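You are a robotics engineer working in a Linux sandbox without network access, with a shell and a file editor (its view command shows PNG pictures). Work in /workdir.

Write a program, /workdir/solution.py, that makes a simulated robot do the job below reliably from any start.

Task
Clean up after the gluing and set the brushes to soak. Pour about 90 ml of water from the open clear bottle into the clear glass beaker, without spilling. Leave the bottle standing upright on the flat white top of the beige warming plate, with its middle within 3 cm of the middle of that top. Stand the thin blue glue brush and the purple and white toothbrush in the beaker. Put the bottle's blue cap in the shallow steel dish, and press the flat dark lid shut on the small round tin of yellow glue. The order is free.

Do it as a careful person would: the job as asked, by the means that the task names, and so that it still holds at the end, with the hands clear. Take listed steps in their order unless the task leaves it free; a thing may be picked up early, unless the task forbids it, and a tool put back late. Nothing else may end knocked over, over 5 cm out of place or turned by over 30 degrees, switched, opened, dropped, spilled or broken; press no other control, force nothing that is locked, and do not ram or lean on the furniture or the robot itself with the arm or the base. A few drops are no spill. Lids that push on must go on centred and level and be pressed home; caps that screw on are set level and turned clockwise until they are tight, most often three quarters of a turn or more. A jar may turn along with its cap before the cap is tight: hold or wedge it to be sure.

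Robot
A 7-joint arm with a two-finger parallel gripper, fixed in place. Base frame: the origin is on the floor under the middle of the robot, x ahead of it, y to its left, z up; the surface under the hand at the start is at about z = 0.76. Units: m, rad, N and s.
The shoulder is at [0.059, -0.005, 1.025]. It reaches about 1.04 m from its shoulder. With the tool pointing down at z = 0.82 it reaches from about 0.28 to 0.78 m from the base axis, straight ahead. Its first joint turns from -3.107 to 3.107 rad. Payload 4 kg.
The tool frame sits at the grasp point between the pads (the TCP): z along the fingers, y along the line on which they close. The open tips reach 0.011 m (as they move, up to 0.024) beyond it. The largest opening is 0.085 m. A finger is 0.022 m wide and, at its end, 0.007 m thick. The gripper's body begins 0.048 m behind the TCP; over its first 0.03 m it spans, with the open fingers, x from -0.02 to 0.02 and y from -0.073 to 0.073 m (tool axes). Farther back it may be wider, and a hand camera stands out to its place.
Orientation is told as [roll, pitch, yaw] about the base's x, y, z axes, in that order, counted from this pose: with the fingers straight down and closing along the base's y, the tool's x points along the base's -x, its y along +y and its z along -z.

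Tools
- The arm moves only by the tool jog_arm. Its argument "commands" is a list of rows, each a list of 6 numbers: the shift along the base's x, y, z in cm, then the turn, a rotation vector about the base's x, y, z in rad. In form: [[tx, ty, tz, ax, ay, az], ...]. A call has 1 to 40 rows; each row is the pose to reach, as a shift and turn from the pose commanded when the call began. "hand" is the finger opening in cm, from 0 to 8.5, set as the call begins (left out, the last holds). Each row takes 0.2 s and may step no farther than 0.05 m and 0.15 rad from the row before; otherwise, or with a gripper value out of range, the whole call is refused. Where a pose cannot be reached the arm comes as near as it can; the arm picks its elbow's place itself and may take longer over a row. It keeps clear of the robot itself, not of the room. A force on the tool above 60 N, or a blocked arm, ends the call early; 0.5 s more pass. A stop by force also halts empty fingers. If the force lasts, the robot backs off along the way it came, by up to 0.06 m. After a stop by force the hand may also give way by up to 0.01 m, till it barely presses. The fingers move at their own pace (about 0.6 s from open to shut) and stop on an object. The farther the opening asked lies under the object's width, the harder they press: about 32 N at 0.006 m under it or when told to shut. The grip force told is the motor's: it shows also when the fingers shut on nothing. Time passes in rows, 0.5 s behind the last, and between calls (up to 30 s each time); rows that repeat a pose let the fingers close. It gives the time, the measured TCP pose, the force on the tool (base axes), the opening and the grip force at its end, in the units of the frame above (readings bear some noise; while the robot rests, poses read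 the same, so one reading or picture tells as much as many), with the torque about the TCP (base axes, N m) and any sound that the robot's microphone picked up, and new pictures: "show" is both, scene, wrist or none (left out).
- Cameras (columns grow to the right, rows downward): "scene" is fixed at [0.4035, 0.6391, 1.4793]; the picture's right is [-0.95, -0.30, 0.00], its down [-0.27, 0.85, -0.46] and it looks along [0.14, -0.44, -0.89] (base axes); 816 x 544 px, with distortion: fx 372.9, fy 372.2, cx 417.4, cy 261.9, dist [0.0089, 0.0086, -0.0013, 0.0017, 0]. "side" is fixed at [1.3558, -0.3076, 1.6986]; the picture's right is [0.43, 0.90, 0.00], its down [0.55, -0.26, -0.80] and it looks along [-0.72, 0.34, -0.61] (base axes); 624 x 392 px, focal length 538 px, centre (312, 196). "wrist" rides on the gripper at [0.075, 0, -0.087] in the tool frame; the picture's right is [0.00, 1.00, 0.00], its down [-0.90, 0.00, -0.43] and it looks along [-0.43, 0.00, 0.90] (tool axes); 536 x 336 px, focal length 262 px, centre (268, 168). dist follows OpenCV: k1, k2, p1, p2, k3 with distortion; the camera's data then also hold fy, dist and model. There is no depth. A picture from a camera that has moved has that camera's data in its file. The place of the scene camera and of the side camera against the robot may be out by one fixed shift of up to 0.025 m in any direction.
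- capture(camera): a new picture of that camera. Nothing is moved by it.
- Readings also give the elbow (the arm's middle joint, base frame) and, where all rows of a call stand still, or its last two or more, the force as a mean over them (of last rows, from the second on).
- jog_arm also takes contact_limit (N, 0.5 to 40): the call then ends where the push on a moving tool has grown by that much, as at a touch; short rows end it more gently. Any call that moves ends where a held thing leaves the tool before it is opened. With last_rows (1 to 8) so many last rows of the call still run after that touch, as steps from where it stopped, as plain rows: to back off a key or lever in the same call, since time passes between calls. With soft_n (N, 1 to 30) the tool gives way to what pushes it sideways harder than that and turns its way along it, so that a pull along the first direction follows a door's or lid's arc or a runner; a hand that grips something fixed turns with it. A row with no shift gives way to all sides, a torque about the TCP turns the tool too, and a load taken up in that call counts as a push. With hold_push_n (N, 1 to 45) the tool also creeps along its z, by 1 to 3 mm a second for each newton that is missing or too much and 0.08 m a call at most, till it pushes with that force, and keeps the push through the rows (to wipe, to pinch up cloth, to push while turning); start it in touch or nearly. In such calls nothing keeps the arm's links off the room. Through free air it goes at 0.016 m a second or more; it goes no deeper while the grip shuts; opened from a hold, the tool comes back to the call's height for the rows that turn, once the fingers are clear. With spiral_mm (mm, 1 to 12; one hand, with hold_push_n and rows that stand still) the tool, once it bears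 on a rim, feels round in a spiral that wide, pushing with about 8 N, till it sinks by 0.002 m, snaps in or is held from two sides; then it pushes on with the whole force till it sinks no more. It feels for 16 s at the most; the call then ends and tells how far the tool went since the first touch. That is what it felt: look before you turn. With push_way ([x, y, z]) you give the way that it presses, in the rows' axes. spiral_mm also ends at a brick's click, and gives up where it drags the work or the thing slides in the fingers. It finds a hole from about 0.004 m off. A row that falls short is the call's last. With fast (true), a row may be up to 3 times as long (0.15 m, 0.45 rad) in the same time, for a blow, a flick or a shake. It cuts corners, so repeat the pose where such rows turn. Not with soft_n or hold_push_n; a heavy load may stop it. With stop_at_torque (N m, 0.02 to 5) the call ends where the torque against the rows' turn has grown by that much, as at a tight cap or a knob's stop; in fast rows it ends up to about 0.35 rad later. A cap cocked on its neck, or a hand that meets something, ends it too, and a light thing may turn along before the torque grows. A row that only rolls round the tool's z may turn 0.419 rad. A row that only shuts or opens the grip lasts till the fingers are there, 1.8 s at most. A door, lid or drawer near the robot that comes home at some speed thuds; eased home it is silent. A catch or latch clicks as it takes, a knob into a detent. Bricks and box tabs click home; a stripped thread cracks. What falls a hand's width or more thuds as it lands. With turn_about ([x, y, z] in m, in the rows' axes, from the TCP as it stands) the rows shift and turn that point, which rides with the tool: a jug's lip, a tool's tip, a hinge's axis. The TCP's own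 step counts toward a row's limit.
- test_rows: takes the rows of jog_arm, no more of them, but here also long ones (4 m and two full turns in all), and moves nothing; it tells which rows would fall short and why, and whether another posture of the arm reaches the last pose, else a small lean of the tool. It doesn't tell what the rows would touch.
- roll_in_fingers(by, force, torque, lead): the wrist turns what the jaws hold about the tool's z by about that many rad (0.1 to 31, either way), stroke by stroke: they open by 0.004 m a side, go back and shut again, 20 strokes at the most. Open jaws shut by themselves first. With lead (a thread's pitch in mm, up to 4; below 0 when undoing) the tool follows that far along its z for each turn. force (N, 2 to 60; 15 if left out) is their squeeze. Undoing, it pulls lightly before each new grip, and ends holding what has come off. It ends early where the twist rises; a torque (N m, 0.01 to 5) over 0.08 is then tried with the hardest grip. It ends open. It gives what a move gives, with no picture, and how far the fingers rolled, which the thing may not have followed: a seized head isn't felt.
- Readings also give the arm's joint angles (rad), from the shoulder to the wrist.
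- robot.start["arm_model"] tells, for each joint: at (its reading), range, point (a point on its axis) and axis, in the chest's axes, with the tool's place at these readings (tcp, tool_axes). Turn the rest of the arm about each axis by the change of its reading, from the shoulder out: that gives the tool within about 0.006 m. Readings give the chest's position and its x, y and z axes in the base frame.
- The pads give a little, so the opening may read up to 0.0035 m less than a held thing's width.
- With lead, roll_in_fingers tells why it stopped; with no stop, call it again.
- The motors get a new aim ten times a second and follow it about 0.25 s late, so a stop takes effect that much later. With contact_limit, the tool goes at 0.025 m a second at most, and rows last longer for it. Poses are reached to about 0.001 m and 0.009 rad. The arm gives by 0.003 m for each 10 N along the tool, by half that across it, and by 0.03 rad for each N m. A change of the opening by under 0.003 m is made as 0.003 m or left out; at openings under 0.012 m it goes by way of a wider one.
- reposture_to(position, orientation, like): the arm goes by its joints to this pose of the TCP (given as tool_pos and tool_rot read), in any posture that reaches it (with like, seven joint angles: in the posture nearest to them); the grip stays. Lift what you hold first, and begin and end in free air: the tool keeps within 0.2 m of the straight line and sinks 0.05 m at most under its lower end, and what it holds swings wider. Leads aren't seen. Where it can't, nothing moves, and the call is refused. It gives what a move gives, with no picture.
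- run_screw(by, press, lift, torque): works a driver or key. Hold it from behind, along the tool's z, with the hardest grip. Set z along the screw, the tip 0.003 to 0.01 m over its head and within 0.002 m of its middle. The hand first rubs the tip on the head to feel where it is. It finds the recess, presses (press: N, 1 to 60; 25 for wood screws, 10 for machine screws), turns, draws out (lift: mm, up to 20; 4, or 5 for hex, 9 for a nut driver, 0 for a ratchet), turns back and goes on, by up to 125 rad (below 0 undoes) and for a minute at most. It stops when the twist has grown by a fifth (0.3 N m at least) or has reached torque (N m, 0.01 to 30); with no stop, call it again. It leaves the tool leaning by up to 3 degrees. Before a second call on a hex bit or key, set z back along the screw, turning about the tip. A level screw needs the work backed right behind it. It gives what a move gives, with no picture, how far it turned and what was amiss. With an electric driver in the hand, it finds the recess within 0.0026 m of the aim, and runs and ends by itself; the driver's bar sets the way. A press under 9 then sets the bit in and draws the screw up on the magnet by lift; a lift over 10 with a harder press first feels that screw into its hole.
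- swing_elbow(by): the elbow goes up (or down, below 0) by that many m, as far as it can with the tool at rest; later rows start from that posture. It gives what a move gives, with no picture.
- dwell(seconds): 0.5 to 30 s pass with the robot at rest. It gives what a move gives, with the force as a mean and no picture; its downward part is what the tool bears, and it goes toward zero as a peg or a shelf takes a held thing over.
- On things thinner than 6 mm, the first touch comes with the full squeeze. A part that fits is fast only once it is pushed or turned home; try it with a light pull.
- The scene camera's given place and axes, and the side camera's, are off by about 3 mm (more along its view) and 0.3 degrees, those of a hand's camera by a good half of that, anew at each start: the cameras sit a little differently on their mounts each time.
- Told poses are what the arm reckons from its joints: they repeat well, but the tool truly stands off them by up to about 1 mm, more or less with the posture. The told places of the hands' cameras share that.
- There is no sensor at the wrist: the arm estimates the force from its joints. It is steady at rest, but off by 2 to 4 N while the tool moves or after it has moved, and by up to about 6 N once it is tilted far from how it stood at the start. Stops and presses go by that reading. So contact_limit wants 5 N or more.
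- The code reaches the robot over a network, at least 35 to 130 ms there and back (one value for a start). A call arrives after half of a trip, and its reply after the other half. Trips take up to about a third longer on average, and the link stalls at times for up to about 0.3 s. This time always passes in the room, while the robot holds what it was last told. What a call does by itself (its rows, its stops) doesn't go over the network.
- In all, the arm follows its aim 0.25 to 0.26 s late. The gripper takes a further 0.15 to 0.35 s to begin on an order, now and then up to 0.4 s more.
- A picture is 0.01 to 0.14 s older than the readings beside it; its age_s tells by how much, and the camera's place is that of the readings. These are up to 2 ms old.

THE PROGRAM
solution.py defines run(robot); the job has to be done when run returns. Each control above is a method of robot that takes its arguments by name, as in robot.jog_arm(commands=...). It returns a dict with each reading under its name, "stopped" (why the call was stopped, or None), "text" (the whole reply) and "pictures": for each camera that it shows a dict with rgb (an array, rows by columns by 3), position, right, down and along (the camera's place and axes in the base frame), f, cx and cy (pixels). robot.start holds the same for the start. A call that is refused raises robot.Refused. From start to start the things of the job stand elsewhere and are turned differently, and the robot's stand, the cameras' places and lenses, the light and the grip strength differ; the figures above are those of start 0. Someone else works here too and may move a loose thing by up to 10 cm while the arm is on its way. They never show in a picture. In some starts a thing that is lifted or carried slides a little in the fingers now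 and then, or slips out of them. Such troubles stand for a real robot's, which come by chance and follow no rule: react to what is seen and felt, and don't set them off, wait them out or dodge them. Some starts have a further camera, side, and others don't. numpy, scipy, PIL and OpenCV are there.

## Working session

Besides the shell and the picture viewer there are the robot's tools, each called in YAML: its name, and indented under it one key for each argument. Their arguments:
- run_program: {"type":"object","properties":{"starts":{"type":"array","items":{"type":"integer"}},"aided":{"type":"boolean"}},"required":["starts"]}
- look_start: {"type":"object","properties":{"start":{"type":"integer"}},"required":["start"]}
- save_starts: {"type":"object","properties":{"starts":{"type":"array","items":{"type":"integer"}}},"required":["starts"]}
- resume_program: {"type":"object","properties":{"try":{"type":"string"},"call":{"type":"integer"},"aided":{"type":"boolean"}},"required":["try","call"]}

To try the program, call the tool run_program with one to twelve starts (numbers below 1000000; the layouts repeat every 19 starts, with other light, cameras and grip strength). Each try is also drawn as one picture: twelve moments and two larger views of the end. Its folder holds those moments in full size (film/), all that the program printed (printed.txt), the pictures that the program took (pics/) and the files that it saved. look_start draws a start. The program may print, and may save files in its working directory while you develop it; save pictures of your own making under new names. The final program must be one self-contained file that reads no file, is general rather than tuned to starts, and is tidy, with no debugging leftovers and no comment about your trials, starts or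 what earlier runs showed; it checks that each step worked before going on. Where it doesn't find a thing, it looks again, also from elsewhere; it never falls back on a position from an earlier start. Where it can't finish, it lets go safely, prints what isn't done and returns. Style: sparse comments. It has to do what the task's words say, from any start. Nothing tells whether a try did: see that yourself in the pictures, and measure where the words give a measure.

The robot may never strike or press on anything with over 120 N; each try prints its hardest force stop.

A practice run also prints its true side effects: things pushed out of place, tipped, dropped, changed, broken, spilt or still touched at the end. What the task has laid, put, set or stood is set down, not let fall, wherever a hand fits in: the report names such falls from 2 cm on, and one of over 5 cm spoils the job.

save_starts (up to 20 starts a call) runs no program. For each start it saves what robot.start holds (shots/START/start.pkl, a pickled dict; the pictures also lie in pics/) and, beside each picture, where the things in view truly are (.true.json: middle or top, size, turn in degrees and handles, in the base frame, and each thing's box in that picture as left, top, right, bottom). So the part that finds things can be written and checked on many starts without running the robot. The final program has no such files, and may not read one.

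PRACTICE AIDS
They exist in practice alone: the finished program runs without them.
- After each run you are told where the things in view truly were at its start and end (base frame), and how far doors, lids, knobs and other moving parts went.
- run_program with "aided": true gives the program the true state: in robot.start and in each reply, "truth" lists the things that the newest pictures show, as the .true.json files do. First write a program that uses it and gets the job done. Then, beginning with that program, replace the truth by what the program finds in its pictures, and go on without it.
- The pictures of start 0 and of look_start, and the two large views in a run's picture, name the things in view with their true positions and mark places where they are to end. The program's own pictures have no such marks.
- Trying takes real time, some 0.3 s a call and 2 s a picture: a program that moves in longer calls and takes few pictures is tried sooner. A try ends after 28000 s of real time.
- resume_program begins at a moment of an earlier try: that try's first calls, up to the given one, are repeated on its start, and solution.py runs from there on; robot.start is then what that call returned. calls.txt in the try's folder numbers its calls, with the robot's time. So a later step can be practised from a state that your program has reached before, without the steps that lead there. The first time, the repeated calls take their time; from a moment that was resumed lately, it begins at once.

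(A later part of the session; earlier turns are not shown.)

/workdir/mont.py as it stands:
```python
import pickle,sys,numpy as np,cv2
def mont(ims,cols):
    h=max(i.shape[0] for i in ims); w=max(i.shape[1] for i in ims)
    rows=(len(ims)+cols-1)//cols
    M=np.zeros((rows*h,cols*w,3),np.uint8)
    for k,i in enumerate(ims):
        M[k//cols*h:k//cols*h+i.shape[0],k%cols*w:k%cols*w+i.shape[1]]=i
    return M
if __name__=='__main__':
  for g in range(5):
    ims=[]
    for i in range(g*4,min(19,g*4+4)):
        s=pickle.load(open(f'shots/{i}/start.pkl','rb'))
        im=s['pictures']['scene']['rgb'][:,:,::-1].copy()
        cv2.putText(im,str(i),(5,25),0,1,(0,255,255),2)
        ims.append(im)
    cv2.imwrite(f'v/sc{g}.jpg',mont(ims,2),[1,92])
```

View /workdir/v/sc0.jpg

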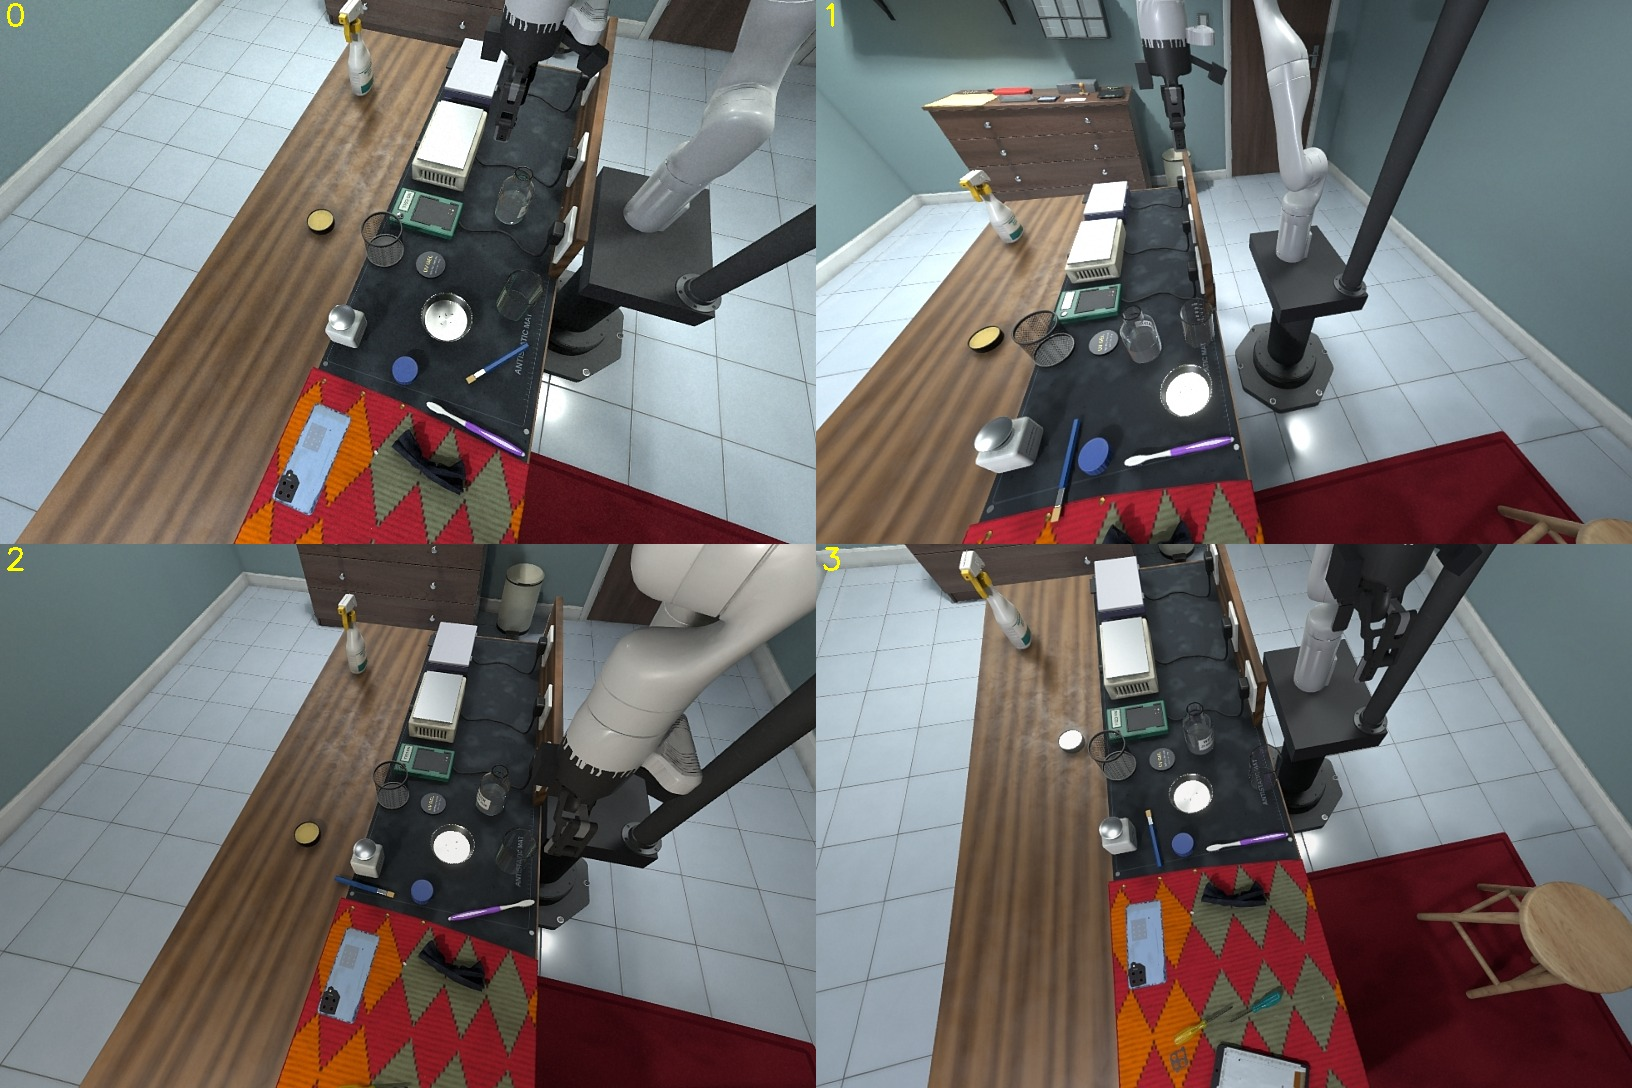

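View /workdir/v/sc1.jpg

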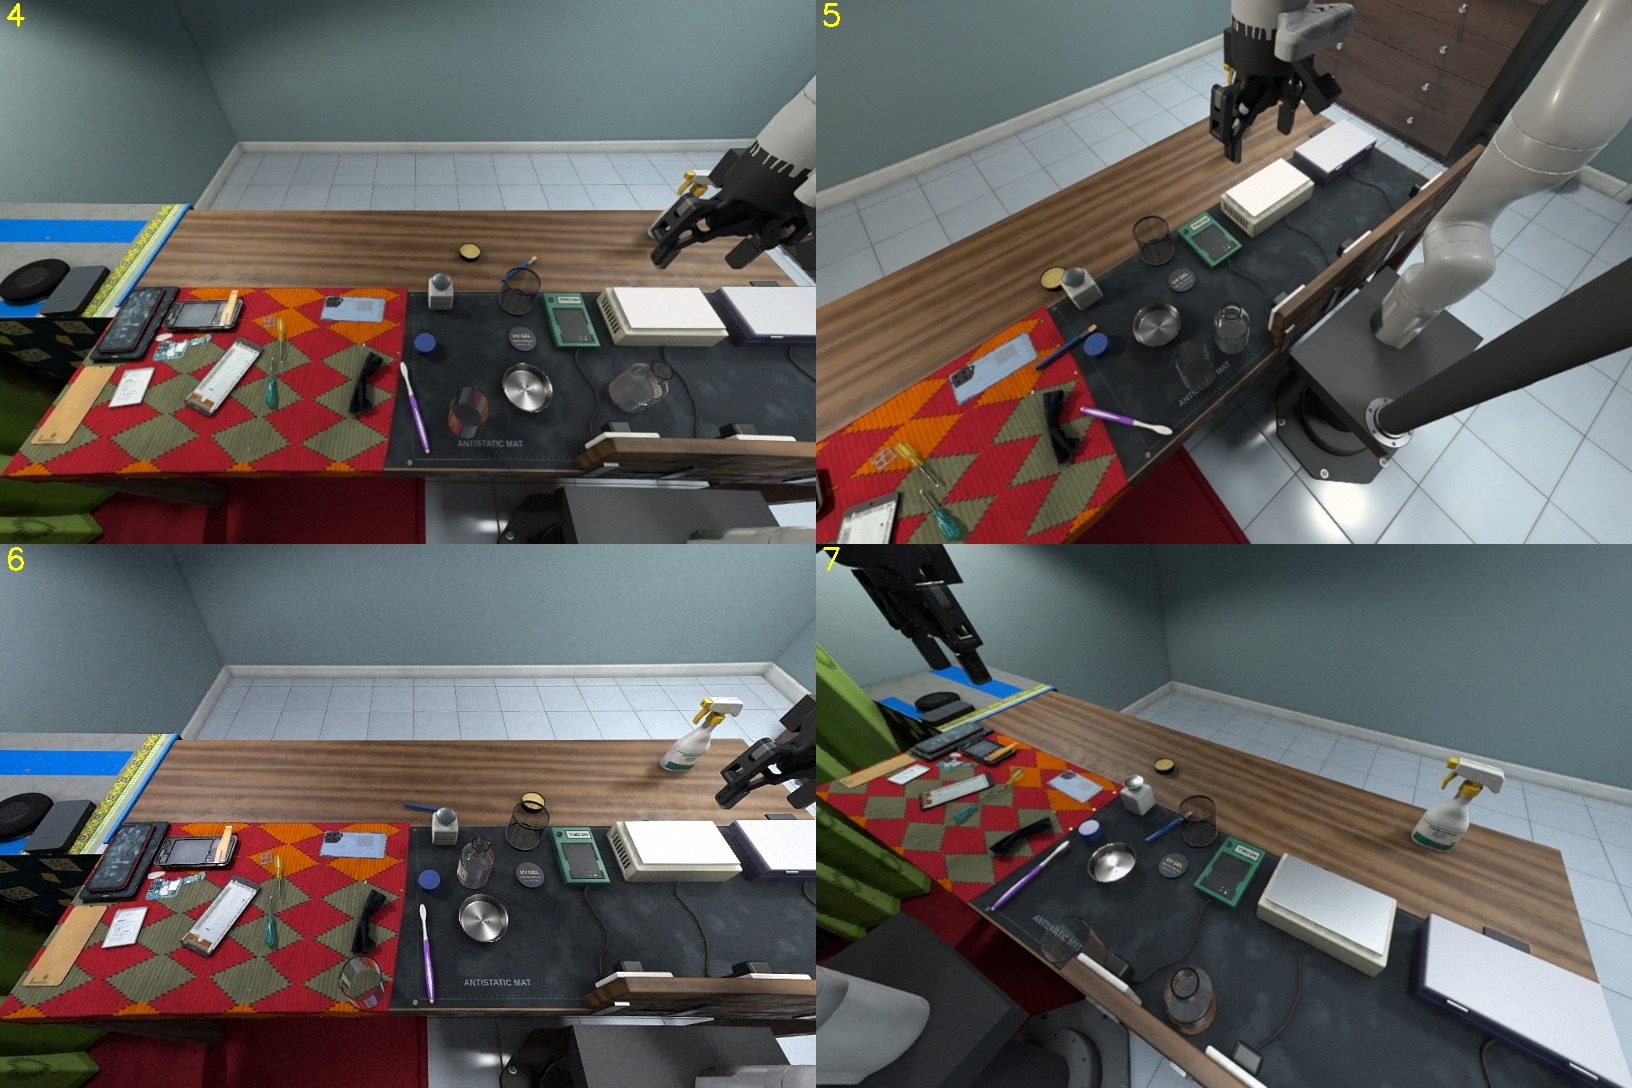

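View /workdir/v/sc2.jpg

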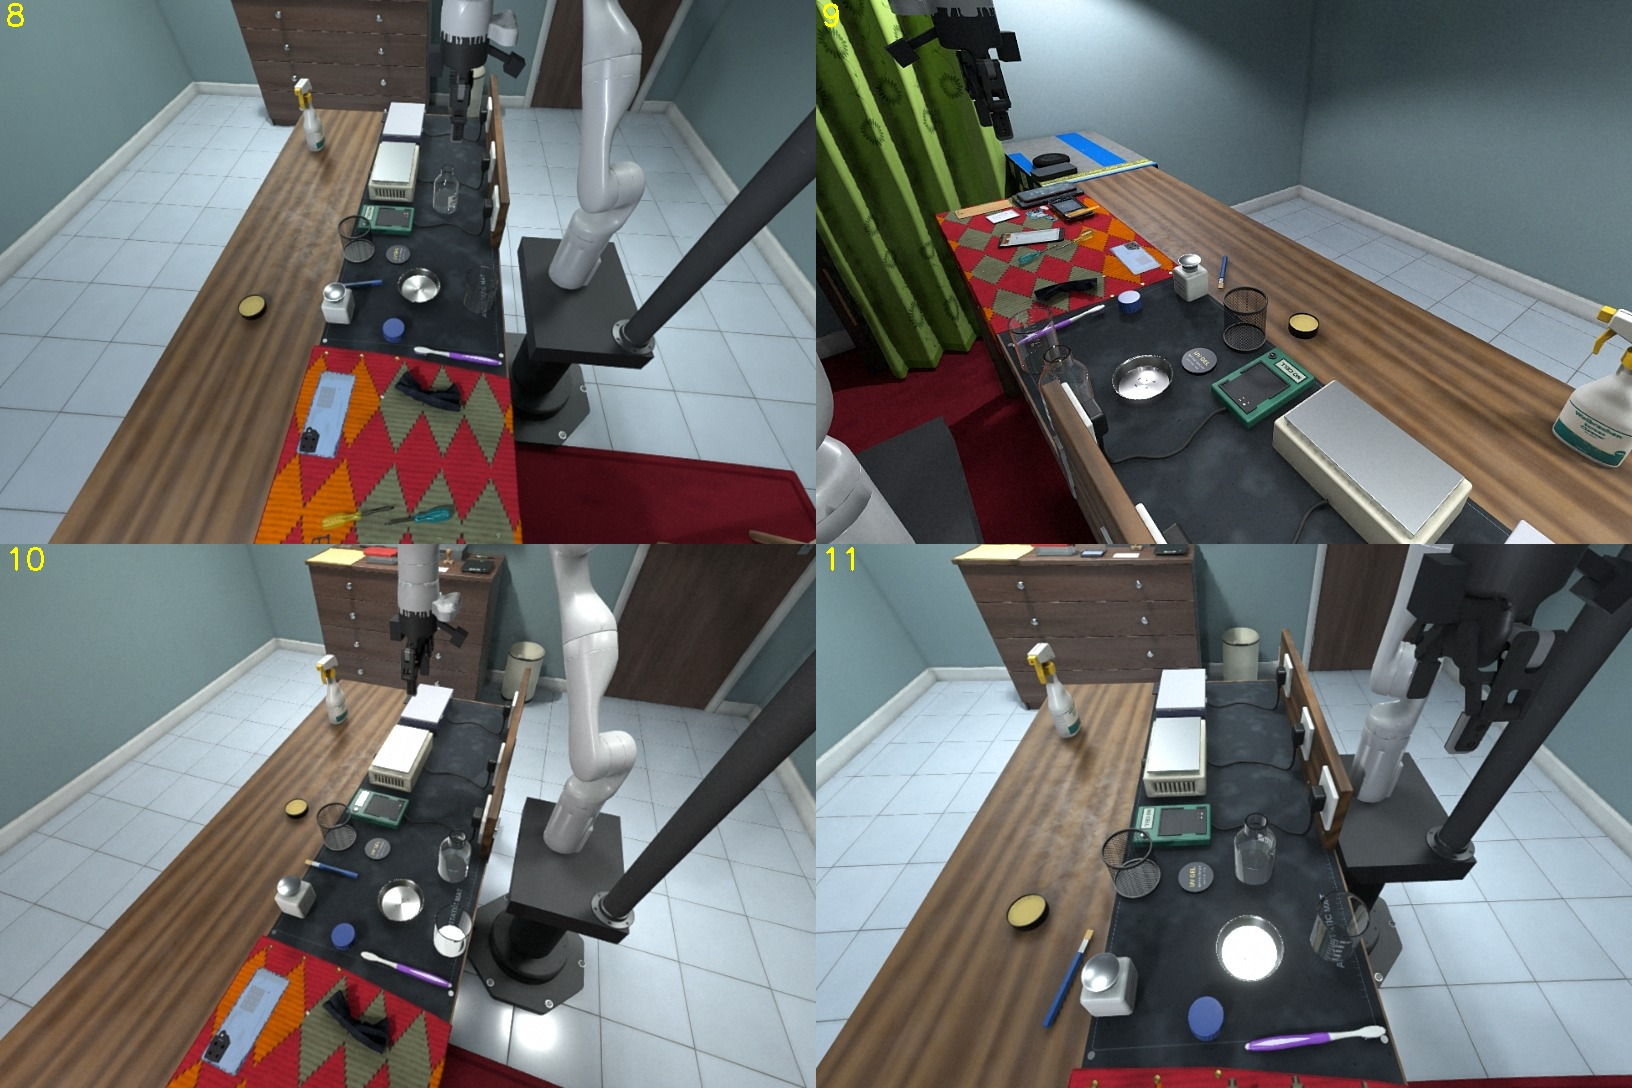

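View /workdir/v/sc3.jpg

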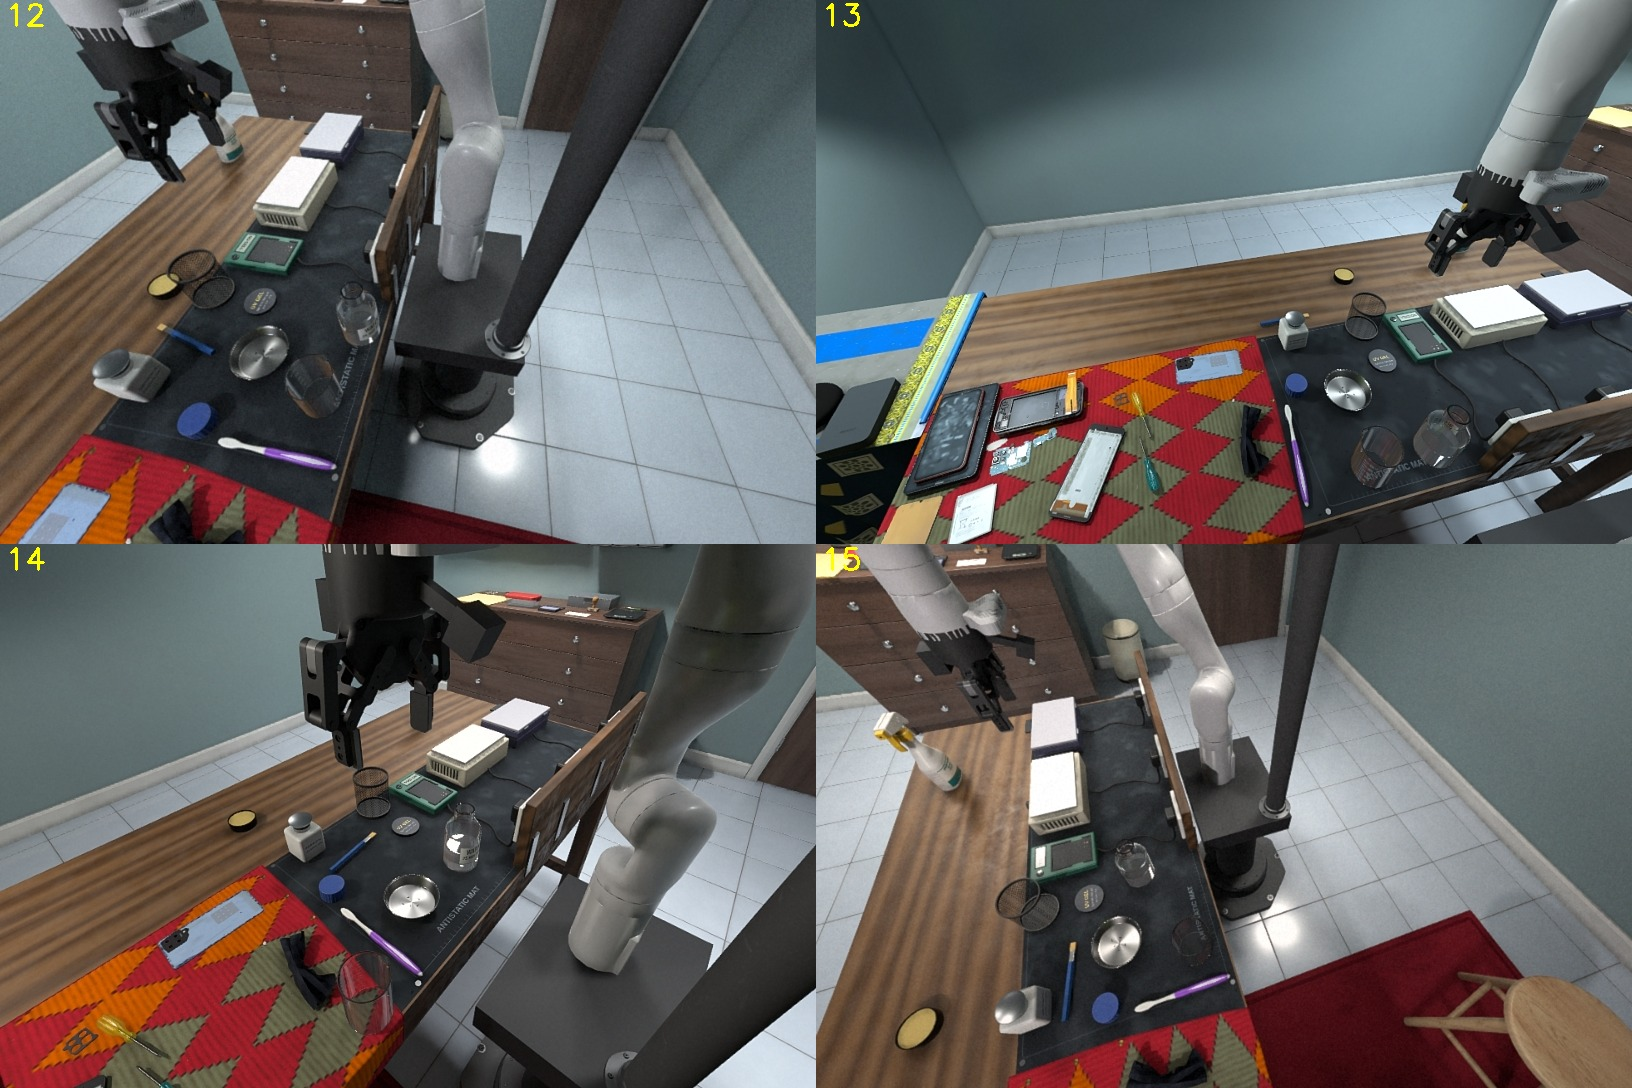

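View /workdir/v/sc4.jpg

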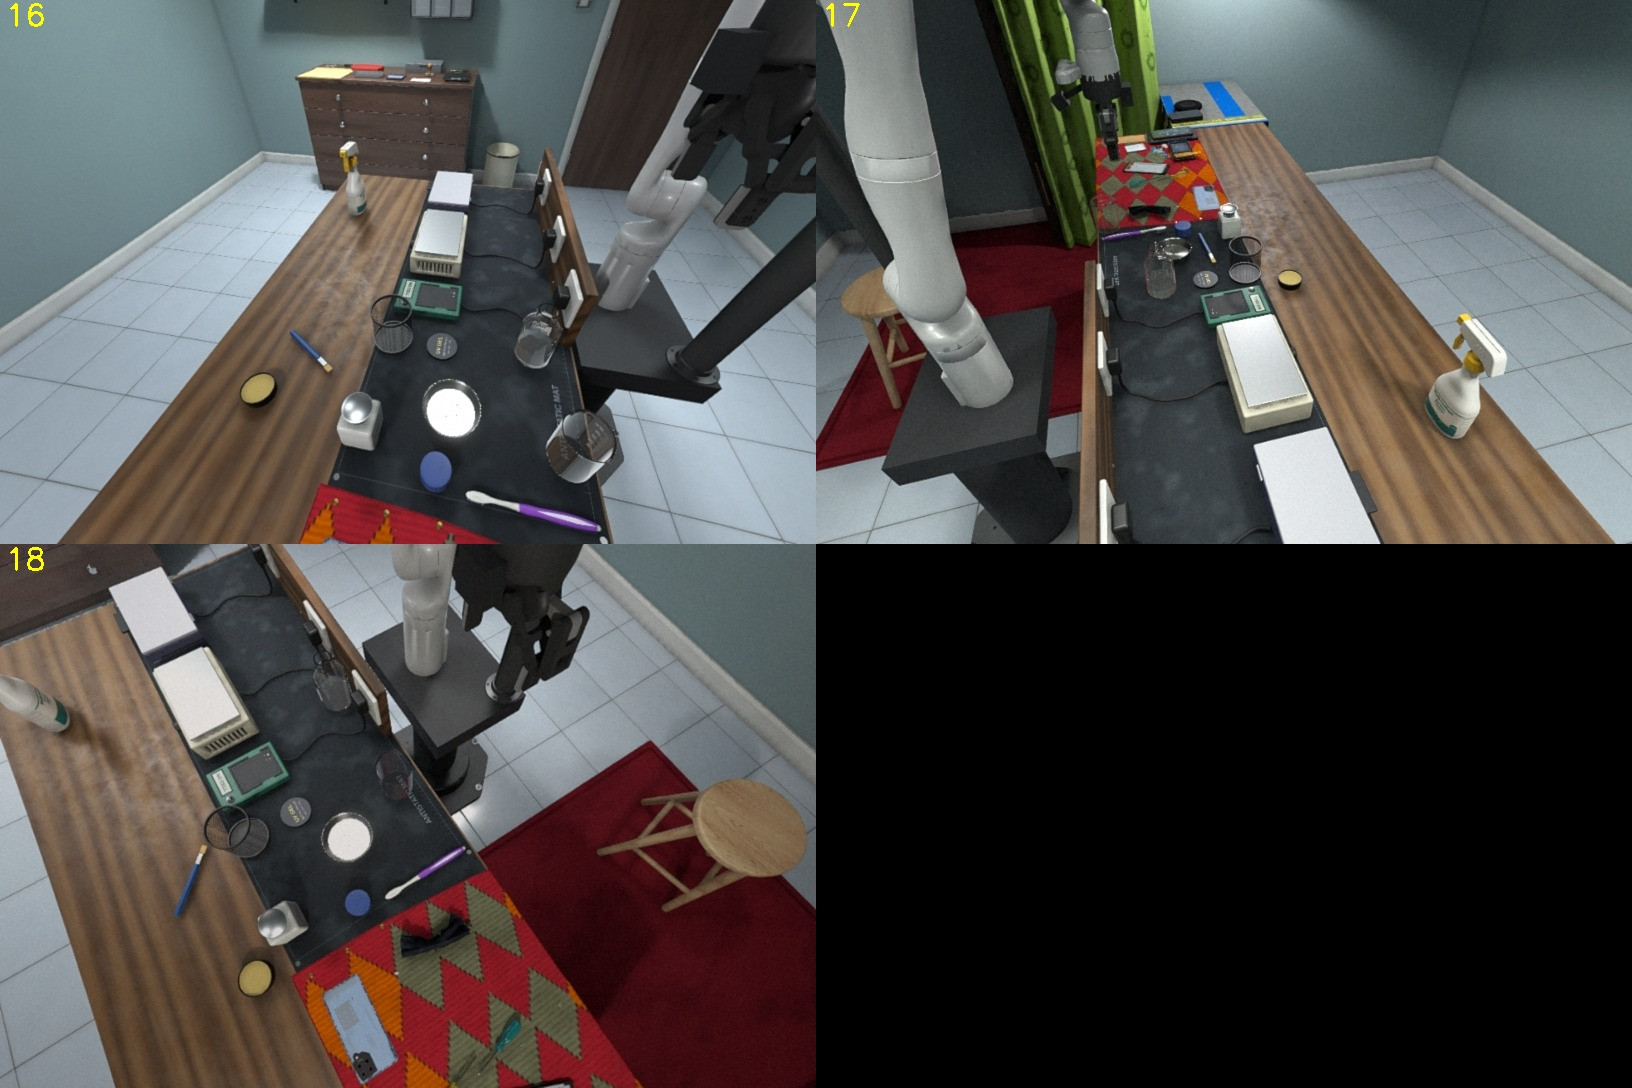

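```bash
cd /workdir; python3 -c "
from mont import *
ims=[]
for i in [0,1,2,3,5,7,9,12,16]:
    s=pickle.load(open(f'shots/{i}/start.pkl','rb'))
    im=s['pictures']['wrist']['rgb'][:,:,::-1].copy()
    cv2.putText(im,str(i),(5,25),0,1,(0,255,255),2)
    ims.append(im)
cv2.imwrite('v/w.jpg',mont(ims,3),[1,95])
"; python3 - <<'E'
import json
for i in range(19):
    d={}
    for c in ['scene','wrist','side']:
        for t in json.load(open(f'/workdir/shots/{i}/pics/000_{c}.true.json'))['things']: d[t['name']]=t
    P=d['warming plate'].get('top',d['warming plate'].get('centre'))
    for n in ['alcohol dish','alcohol dispenser','black wiping cloth','warming plate dial']:
        if n in d: print(i,n,{k:v for k,v in d[n].items() if k not in('name','box')},P)
E
which gcc g++ cc clang; python3 -V; lscpu | grep -E "Model name|Flags" | cut -c1-1500
```

```text
2 alcohol dish {'centre': [0.56, 0.38, 0.844], 'moves': 'slides', 'axis': [0.0, 0.0, -1.0], 'now': -0.0, 'shut_open': [0.0, 0.007]} [0.497, -0.13, 0.834]
2 alcohol dispenser {'centre': [0.56, 0.38, 0.797], 'size': [0.058, 0.058, 0.074], 'yaw': -90.0, 'tilt': 0, 'foot_top_z': [0.76, 0.834]} [0.497, -0.13, 0.834]
2 black wiping cloth {'centre': [0.345, 0.552, 0.772], 'corners': [[0.412, 0.546, 0.776], [0.283, 0.58, 0.764], [0.287, 0.536, 0.77], [0.392, 0.513, 0.777]], 'top_z': 0.791, 'own_corners': [[0.283, 0.58, 0.764], [0.294, 0.529, 0.782], [0.388, 0.519, 0.791], [0.41, 0.543, 0.76]], 'lies_open': 0.36} [0.497, -0.13, 0.834]
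7 alcohol dish {'centre': [0.61, -0.02, 0.844], 'moves': 'slides', 'axis': [0.0, 0.0, -1.0], 'now': -0.0, 'shut_open': [0.0, 0.007]} [0.547, -0.53, 0.834]
7 alcohol dispenser {'centre': [0.61, -0.02, 0.797], 'size': [0.058, 0.058, 0.074], 'yaw': -90.0, 'tilt': 0, 'foot_top_z': [0.76, 0.834]} [0.547, -0.53, 0.834]
7 black wiping cloth {'centre': [0.395, 0.152, 0.772], 'corners': [[0.462, 0.146, 0.776], [0.333, 0.18, 0.764], [0.337, 0.136, 0.77], [0.442, 0.113, 0.777]], 'top_z': 0.791, 'own_corners': [[0.333, 0.18, 0.764], [0.344, 0.129, 0.782], [0.438, 0.119, 0.791], [0.46, 0.143, 0.76]], 'lies_open': 0.36} [0.547, -0.53, 0.834]
8 alcohol dish {'centre': [0.61, 0.18, 0.844], 'moves': 'slides', 'axis': [0.0, 0.0, -1.0], 'now': -0.0, 'shut_open': [0.0, 0.007]} [0.547, -0.33, 0.834]
9 alcohol dish {'centre': [0.66, 0.23, 0.844], 'moves': 'slides', 'axis': [0.0, 0.0, -1.0], 'now': -0.0, 'shut_open': [0.0, 0.007]} [0.597, -0.28, 0.834]
9 black wiping cloth {'centre': [0.445, 0.403, 0.772], 'corners': [[0.512, 0.396, 0.776], [0.383, 0.43, 0.764], [0.387, 0.386, 0.77], [0.492, 0.363, 0.777]], 'top_z': 0.791, 'own_corners': [[0.383, 0.43, 0.764], [0.394, 0.379, 0.782], [0.488, 0.369, 0.791], [0.51, 0.393, 0.76]], 'lies_open': 0.36} [0.597, -0.28, 0.834]
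10 warming plate dial {'centre': [0.62, -0.108, 0.791], 'handles': [[0.622, -0.108, 0.791]], 'moves': 'turns', 'axis': [-1.0, 0.0, 0.0], 'pivot': [0.613, -0.108, 0.791], 'now': -90.0, 'shut_open': [-90.0, 90.0]} [0.547, -0.13, 0.797]
12 alcohol dish {'centre': [0.56, 0.38, 0.844], 'moves': 'slides', 'axis': [0.0, 0.0, -1.0], 'now': -0.0, 'shut_open': [0.0, 0.007]} [0.497, -0.13, 0.834]
12 alcohol dispenser {'centre': [0.56, 0.38, 0.797], 'size': [0.058, 0.058, 0.074], 'yaw': -90.0, 'tilt': 0, 'foot_top_z': [0.76, 0.834]} [0.497, -0.13, 0.834]
13 alcohol dish {'centre': [0.61, 0.38, 0.844], 'moves': 'slides', 'axis': [0.0, 0.0, -1.0], 'now': -0.0, 'shut_open': [0.0, 0.007]} [0.547, -0.13, 0.834]
13 alcohol dispenser {'centre': [0.61, 0.38, 0.797], 'size': [0.058, 0.058, 0.074], 'yaw': -90.0, 'tilt': 0, 'foot_top_z': [0.76, 0.834]} [0.547, -0.13, 0.834]
14 black wiping cloth {'centre': [0.395, 0.353, 0.772], 'corners': [[0.462, 0.346, 0.776], [0.333, 0.38, 0.764], [0.337, 0.336, 0.77], [0.442, 0.313, 0.777]], 'top_z': 0.791, 'own_corners': [[0.333, 0.38, 0.764], [0.344, 0.329, 0.782], [0.438, 0.319, 0.791], [0.46, 0.343, 0.76]], 'lies_open': 0.36} [0.547, -0.33, 0.834]
15 warming plate dial {'centre': [0.57, -0.008, 0.791], 'handles': [[0.572, -0.008, 0.791]], 'moves': 'turns', 'axis': [-1.0, 0.0, 0.0], 'pivot': [0.563, -0.008, 0.791], 'now': -90.0, 'shut_open': [-90.0, 90.0]} [0.497, -0.03, 0.797]
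17 alcohol dish {'centre': [0.66, 0.38, 0.844], 'moves': 'slides', 'axis': [0.0, 0.0, -1.0], 'now': -0.0, 'shut_open': [0.0, 0.007]} [0.597, -0.13, 0.834]
17 alcohol dispenser {'centre': [0.66, 0.38, 0.797], 'size': [0.058, 0.058, 0.074], 'yaw': -90.0, 'tilt': 0, 'foot_top_z': [0.76, 0.834]} [0.597, -0.13, 0.834]
Python 3.13.15which: no gcc in (/usr/local/sbin:/usr/local/bin:/usr/sbin:/usr/bin:/sbin:/bin)
which: no g++ in (/usr/local/sbin:/usr/local/bin:/usr/sbin:/usr/bin:/sbin:/bin)
which: no cc in (/usr/local/sbin:/usr/local/bin:/usr/sbin:/usr/bin:/sbin:/bin)
which: no clang in (/usr/local/sbin:/usr/local/bin:/usr/sbin:/usr/bin:/sbin:/bin)
bash: lscpu: command not found
```

View /workdir/v/w.jpg

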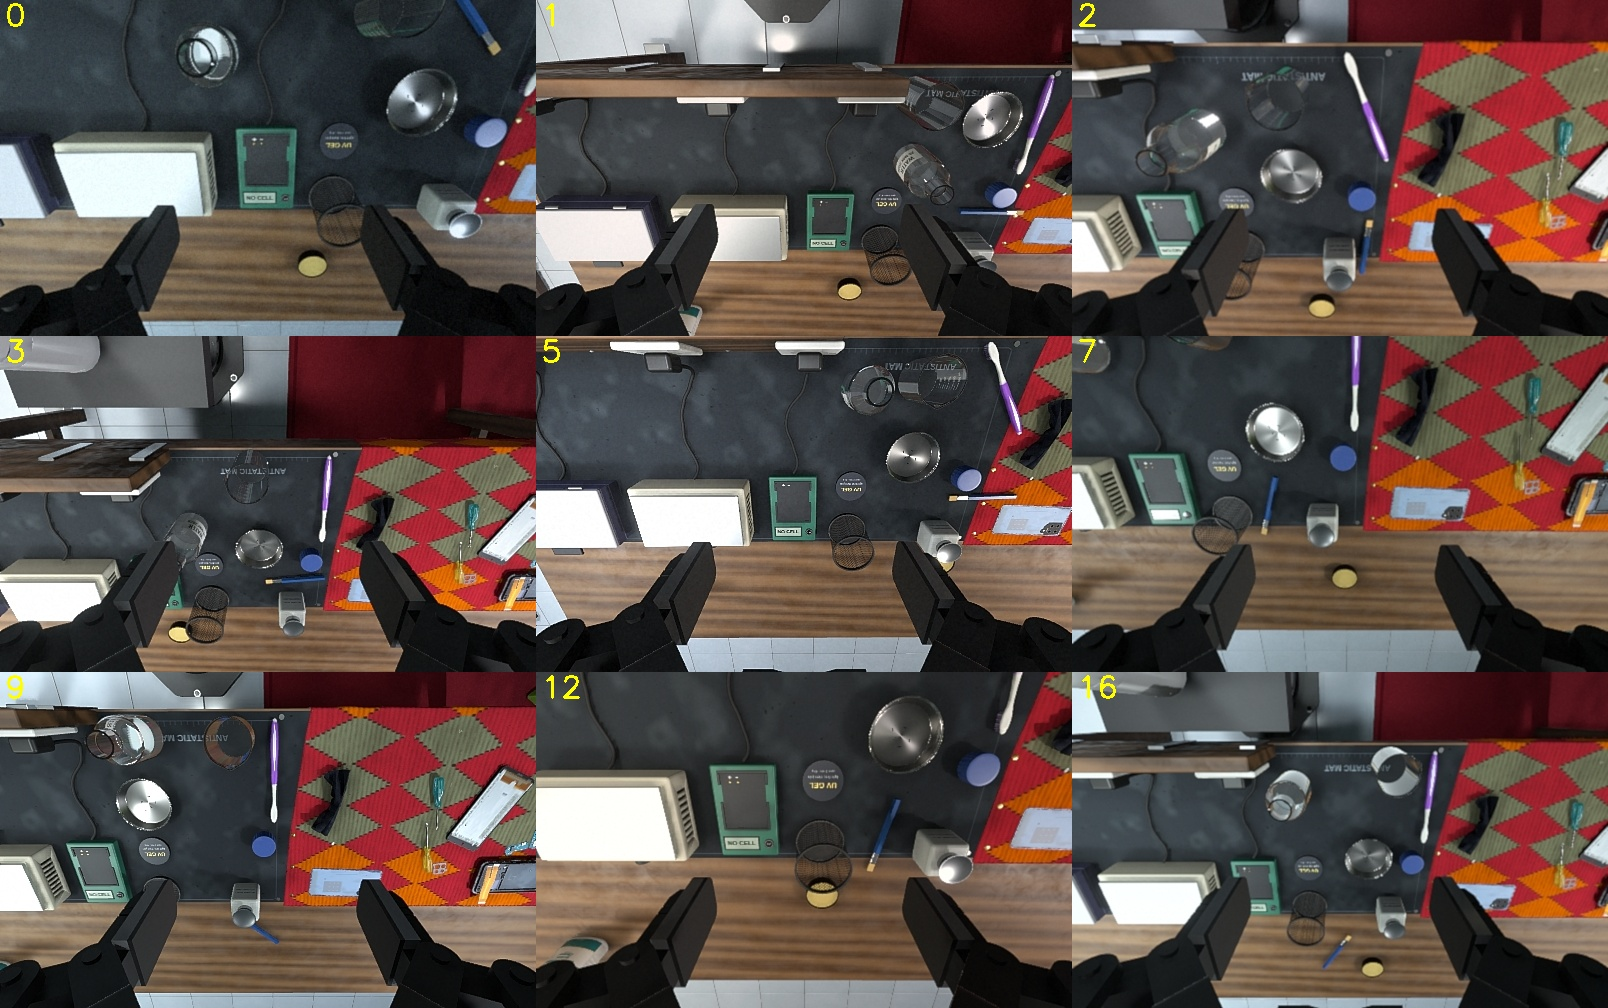

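```bash
mkdir -p /workdir/src /workdir/exp; cd /workdir; cat > src/base0.py <<'E'
import numpy as np, cv2, pickle, time
from scipy.spatial.transform import Rotation as Rot
TABLE=0.76
DOWN=np.diag([-1.0,1.0,-1.0])
CAM_P=np.array([0.075,0,-0.087])
def rotv(v): return Rot.from_rotvec(v).as_matrix()
def logr(R): return Rot.from_matrix(R).as_rotvec()
def unit(v):
    v=np.asarray(v,float); return v/np.linalg.norm(v)
def rz(a): return rotv([0,0,a])
def ry(a): return rotv([0,a,0])
def tool(yaw,lean=0.0):
    """lean>0: fingers point along the heading (camera underneath)."""
    return rz(yaw)@ry(-lean)@DOWN
class Kin:
    def __init__(s,start):
        m=start['arm_model']
        s.at=np.array(m['at']); s.lim=np.array(m['range'])
        s.pt=np.array(m['point'])+np.array(start['chest position']); s.ax=np.array(m['axis'],float)
        s.ax/=np.linalg.norm(s.ax,axis=1)[:,None]
        s.tcp=np.array(m['tcp'])+np.array(start['chest position']); s.R=np.array(m['tool_axes']).T
        s.K=[np.array([[0,-a[2],a[1]],[a[2],0,-a[0]],[-a[1],a[0],0]]) for a in s.ax]
        s.K2=[k@k for k in s.K]
    def fk(s,q):
        R=np.eye(3); t=np.zeros(3); P=np.zeros((7,3)); A=np.zeros((7,3))
        d=q-s.at; sn=np.sin(d); cs=1-np.cos(d)
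        for i in range(7):
            P[i]=R@s.pt[i]+t; A[i]=R@s.ax[i]
            R=R@(np.eye(3)+sn[i]*s.K[i]+cs[i]*s.K2[i])
            t=P[i]-R@s.pt[i]
        return R@s.tcp+t,R@s.R,P,A
    def ik(s,p,R,q,n=60):
        q=np.array(q,float)
        for _ in range(n):
            pp,RR,P,A=s.fk(q)
            e=np.r_[p-pp,0.3*cv2.Rodrigues(R@RR.T)[0].ravel()]
            if np.abs(e).max()<2e-4: return q,True
            J=np.r_[np.cross(A,pp-P).T,0.3*A.T]
            dq=J.T@np.linalg.solve(J@J.T+1e-4*np.eye(6),e)
            q=np.clip(q+dq*min(1,0.4/np.abs(dq).max()),s.lim[:,0]+0.03,s.lim[:,1]-0.03)
        return q,False
class Arm:
    def __init__(s,robot):
        s.r=robot; s.last=robot.start; s.sync(); s.log=[]
        s.kin=Kin(robot.start) if 'arm_model' in robot.start else None
    def meas(s):
        return np.array(s.last['tool_pos']),Rot.from_euler('xyz',s.last['tool_rot']).as_matrix()@DOWN
    def sync(s): s.p,s.R=s.meas()
    def rows(s,poses):
        return [list(map(float,np.r_[(p-s.p)*100,logr(R@s.R.T)])) for p,R in poses]
    def follow(s,poses,**kw):
        for i in range(0,len(poses),40):
            c=poses[i:i+40]
            s.last=s.r.jog_arm(commands=s.rows(c),**kw)
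            s.p,s.R=c[-1]
            if s.last['stopped']:
                print('STOPPED',s.last['stopped']); s.sync(); return False
        return True
    def line(s,p,R,step=0.04,turn=0.12,p0=None,R0=None):
        p0=s.p if p0 is None else p0; R0=s.R if R0 is None else R0
        w=logr(R@R0.T); p=np.array(p,float)
        n=max(1,int(np.ceil(max(np.linalg.norm(p-p0)/step,np.linalg.norm(w)/turn))))
        return [(p0+(p-p0)*k/n,rotv(w*k/n)@R0) for k in range(1,n+1)]
    def go(s,p,R=None,step=0.04,turn=0.12,rest=1,**kw):
        R=s.R if R is None else R
        l=s.line(p,R,step,turn)
        ok=s.follow(l+[l[-1]]*rest,**kw)
        pm,Rm=s.meas()
        if np.linalg.norm(pm-p)>0.004: print('SHORT',np.round(p,3),pm,s.last['text'][-300:])
        return ok
    def grip(s,w,n=5):
        return s.follow([(s.p,s.R)]*n,hand=w*100)
    def snap(s,cam='wrist',tag=''):
        r=s.r.capture(camera=cam); pic=r['pictures'][cam]
        s.log.append(dict(tag=tag,cam=cam,pic=pic,p=s.meas()[0],R=s.meas()[1],truth=r.get('truth')))
        return pic
    def look(s,target,dist,yaw,dep,tag=''):
        """camera at dist from target, heading yaw, depression dep (pi/2 = straight down)."""
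        R=tool(yaw,np.pi/2-dep-0.4456)
        al=R@np.array([-0.431,0,0.9024])
        s.go(np.array(target)-al*dist-R@CAM_P,R)
        return s.snap(tag=tag)
    def save(s,name='log.pkl'):
        pickle.dump(s.log,open(name,'wb'))
def truth(robot):
    t=robot.start['truth']
    t=t['things'] if isinstance(t,dict) else t
    return {x['name']:x for x in t}
E
cat > exp/e1.py <<'E'
def run(robot):
    a=Arm(robot); T=truth(robot)
    print(type(robot.start['truth']), list(T), T['rinse bottle'], [m for m in dir(robot) if not m.startswith('_')])
    b=np.array(T['rinse bottle']['centre']); k=np.array(T['lab beaker']['centre'])
    t0=time.time()
    a.look(b,0.30,0,np.pi/2,'bottle top')
    print(a.last['text'],time.time()-t0)
    a.look(b,0.22,0,np.pi/2,'bottle top')
    a.look(b,0.22,1.2,1.0,'bottle')
    a.look(b,0.18,1.2,0.6,'bottle')
    a.look(b,0.18,1.57,0.35,'bottle')
    print(a.last['text'])
    a.go(a.p+[0,0,0.15])
    a.look(k,0.30,0.6,np.pi/2,'beaker')
    a.look(k,0.20,0.6,np.pi/2,'beaker')
    a.look(k,0.22,0.6,1.1,'beaker')
    a.look(T['glue tin lid']['centre'],0.18,0.6,1.4,'lid')
    a.look(T['tin of ultraviolet glue']['centre'],0.2,0.3,1.1,'tin')
    a.look(T['glue brush']['centre'],0.25,0.6,1.4,'brush')
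    a.look(T['toothbrush']['centre'],0.22,1.3,1.4,'brush')
    print(time.time()-t0)
    r=robot.dwell(seconds=2); print(r['text']); print(r.keys())
    r=robot.test_rows(commands=[[50,0,0,0,0,0]]); print(r)
    a.save()
E
cat src/base0.py exp/e1.py > solution.py
```

```text
(no output)
```

run_program:
  starts: [0]
  aided: true

```text
start 0: the program ran to its end; ended at 31 s after 27 calls; force stops 0; side effects: tool pot was pushed out of place; picture: runs/002_start0/film.png
truly, at the start (base frame, m): rinse bottle middle [0.366, 0.1, 0.828], turned -100.0 degrees; lab beaker middle [0.312, 0.324, 0.807], turned 52.0 degrees; warming plate top [0.547, -0.03, 0.834], turned -90.0 degrees; glue brush middle [0.318, 0.451, 0.766], turned 47.0 degrees; toothbrush middle [0.334, 0.576, 0.765], turned -9.0 degrees; cap middle [0.48, 0.52, 0.773], turned -90.0 degrees; screw dish middle [0.435, 0.4, 0.774], turned -90.0 degrees; tin of ultraviolet glue middle [0.768, 0.264, 0.77], turned -113.0 degrees; cell charger plug middle [0.268, 0.2, 0.865], turned 90.0 degrees; warming plate plug middle [0.268, 0.0, 0.865], turned 90.0 degrees; cell charger cord middle [0.353, 0.182, 0.775]; cell charger middle [0.547, 0.17, 0.774], turned 90.0 degrees; cell charger key middle [0.598, 0.203, 0.786], slid to -0.0 (shut 0.0, open 0.002); glue tin lid middle [0.5, 0.29, 0.764], turned -90.0 degrees; tool pot middle [0.605, 0.288, 0.809], turned -90.0 degrees; warming plate key middle [0.614, 0.048, 0.793], slid to -0.0 (shut 0.0, open 0.002)
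truly, at the end (base frame, m): rinse bottle middle [0.366, 0.1, 0.828], turned -100.0 degrees; lab beaker middle [0.312, 0.324, 0.807], turned 52.0 degrees; warming plate top [0.547, -0.03, 0.834], turned -90.0 degrees; glue brush middle [0.318, 0.451, 0.766], turned 47.0 degrees; toothbrush middle [0.334, 0.576, 0.765], turned -9.0 degrees; cap middle [0.48, 0.52, 0.773], turned -90.0 degrees; screw dish middle [0.435, 0.4, 0.774], turned -90.0 degrees; tin of ultraviolet glue middle [0.778, 0.26, 0.77], turned -105.0 degrees; black wiping cloth middle [0.395, 0.652, 0.772], its own corners [[0.333, 0.68, 0.764], [0.344, 0.629, 0.782], [0.438, 0.619, 0.791], [0.46, 0.643, 0.76]], 36% lying open; teal screwdriver middle [0.399, 0.855, 0.768], turned 13.0 degrees; alcohol dish middle [0.61, 0.48, 0.844], slid to -0.0 (shut 0.0, open 0.007); alcohol dispenser middle [0.61, 0.48, 0.797], turned -90.0 degrees; blue back cover middle [0.585, 0.701, 0.761], turned 178.0 degrees; glue tin lid middle [0.5, 0.29, 0.764], turned -90.0 degrees; cell charger plug middle [0.268, 0.2, 0.865], turned 90.0 degrees; yellow screwdriver middle [0.493, 0.859, 0.769], turned -164.0 degrees
truly, parts that move: cell charger key slides from 0 (shut) to 2 (open) mm: -0 at the start, -0 to -0 on the way, -0 at the end; warming plate key slides from 0 (shut) to 2 (open) mm: -0 at the start, -0 to -0 on the way, -0 at the end; warming plate dial turns from -90 (shut) to 90 (open) degrees: -90 at the start, -90 to -90 on the way, -90 at the end; alcohol dish slides from 0 (shut) to 7 (open) mm: -0 at the start, -0 to -0 on the way, -0 at the end
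d 0.0 rad; no clear posture reaches the last pose from here)', 'truth': [{'name': 'rinse bottle', 'centre': [0.366, 0.1, 0.828], 'size': [0.07, 0.07, 0.136], 'yaw': -100.0, 'tilt': 0, 'foot_top_z': [0.76, 0.896]}, {'name': 'lab beaker', 'centre': [0.312, 0.324, 0.807], 'size': [0.075, 0.071, 0.095], 'yaw': 52.0, 'tilt': 0, 'foot_top_z': [0.76, 0.855]}, {'name': 'warming plate', 'top': [0.547, -0.03, 0.834], 'size': [0.2, 0.11], 'yaw': -90.0}, {'name': 'glue brush', 'centre': [0.318, 0.451, 0.766], 'size': [0.138, 0.012, 0.012], 'yaw': 47.0, 'tilt': 0, 'foot_top_z': [0.76, 0.772]}, {'name': 'toothbrush', 'centre': [0.334, 0.576, 0.765], 'size': [0.184, 0.014, 0.015], 'yaw': -9.0, 'tilt': 2, 'foot_top_z': [0.755, 0.776]}, {'name': 'cap', 'centre': [0.48, 0.52, 0.773], 'size': [0.047, 0.047, 0.026], 'yaw': -90.0, 'tilt': 0, 'foot_top_z': [0.76, 0.786]}, {'name': 'screw dish', 'centre': [0.435, 0.4, 0.774], 'size': [0.1, 0.097, 0.028], 'yaw': -90.0, 'tilt': 0, 'foot_top_z': [0.76, 0.788]}, {'name': 'tin of ultraviolet glue', 'centre': [0.778, 0.26, 0.77], 'size': [0.06, 0.06, 0.02], 'yaw': -105.0, 'tilt': 0, 'foot_top_z': [0.76, 0.78]}, {'name': 'black wiping cloth', 'centre': [0.395, 0.652, 0.772], 'corners': [[0.462, 0.646, 0.776], [0.333, 0.68, 0.764], [0.337, 0.636, 0.77], [0.442, 0.613, 0.777]], 'top_z': 0.791, 'own_corners': [[0.333, 0.68, 0.764], [0.344, 0.629, 0.782], [0.438, 0.619, 0.791], [0.46, 0.643, 0.76]], 'lies_open': 0.36}, {'name': 'teal screwdriver', 'centre': [0.399, 0.855, 0.768], 'size': [0.106, 0.019, 0.017], 'yaw': 13.0, 'tilt': 0, 'foot_top_z': [0.76, 0.777]}, {'name': 'alcohol dish', 'centre': [0.61, 0.48, 0.844], 'moves': 'slides', 'axis': [0.0, 0.0, -1.0], 'now': -0.0, 'shut_open': [0.0, 0.007]}, {'name': 'alcohol dispenser', 'centre': [0.61, 0.48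, 0.797], 'size': [0.058, 0.058, 0.074], 'yaw': -90.0, 'tilt': 0, 'foot_top_z': [0.76, 0.834]}, {'name': 'blue back cover', 'centre': [0.585, 0.701, 0.761], 'size': [0.074, 0.157, 0.002], 'yaw': 178.0, 'tilt': 180, 'foot_top_z': [0.76, 0.762]}, {'name': 'glue tin lid', 'centre': [0.5, 0.29, 0.764], 'size': [0.063, 0.063, 0.008], 'yaw': -90.0, 'tilt': 0, 'foot_top_z': [0.76, 0.768]}, {'name': 'cell charger plug', 'centre': [0.268, 0.2, 0.865], 'size': [0.036, 0.04, 0.043], 'yaw': 90.0, 'tilt': 90, 'foot_top_z': [0.845, 0.885]}, {'name': 'yellow screwdriver', 'centre': [0.493, 0.859, 0.769], 'size': [0.116, 0.02, 0.017], 'yaw': -164.0, 'tilt': 0, 'foot_top_z': [0.76, 0.777]}], 'pictures': {}}
```

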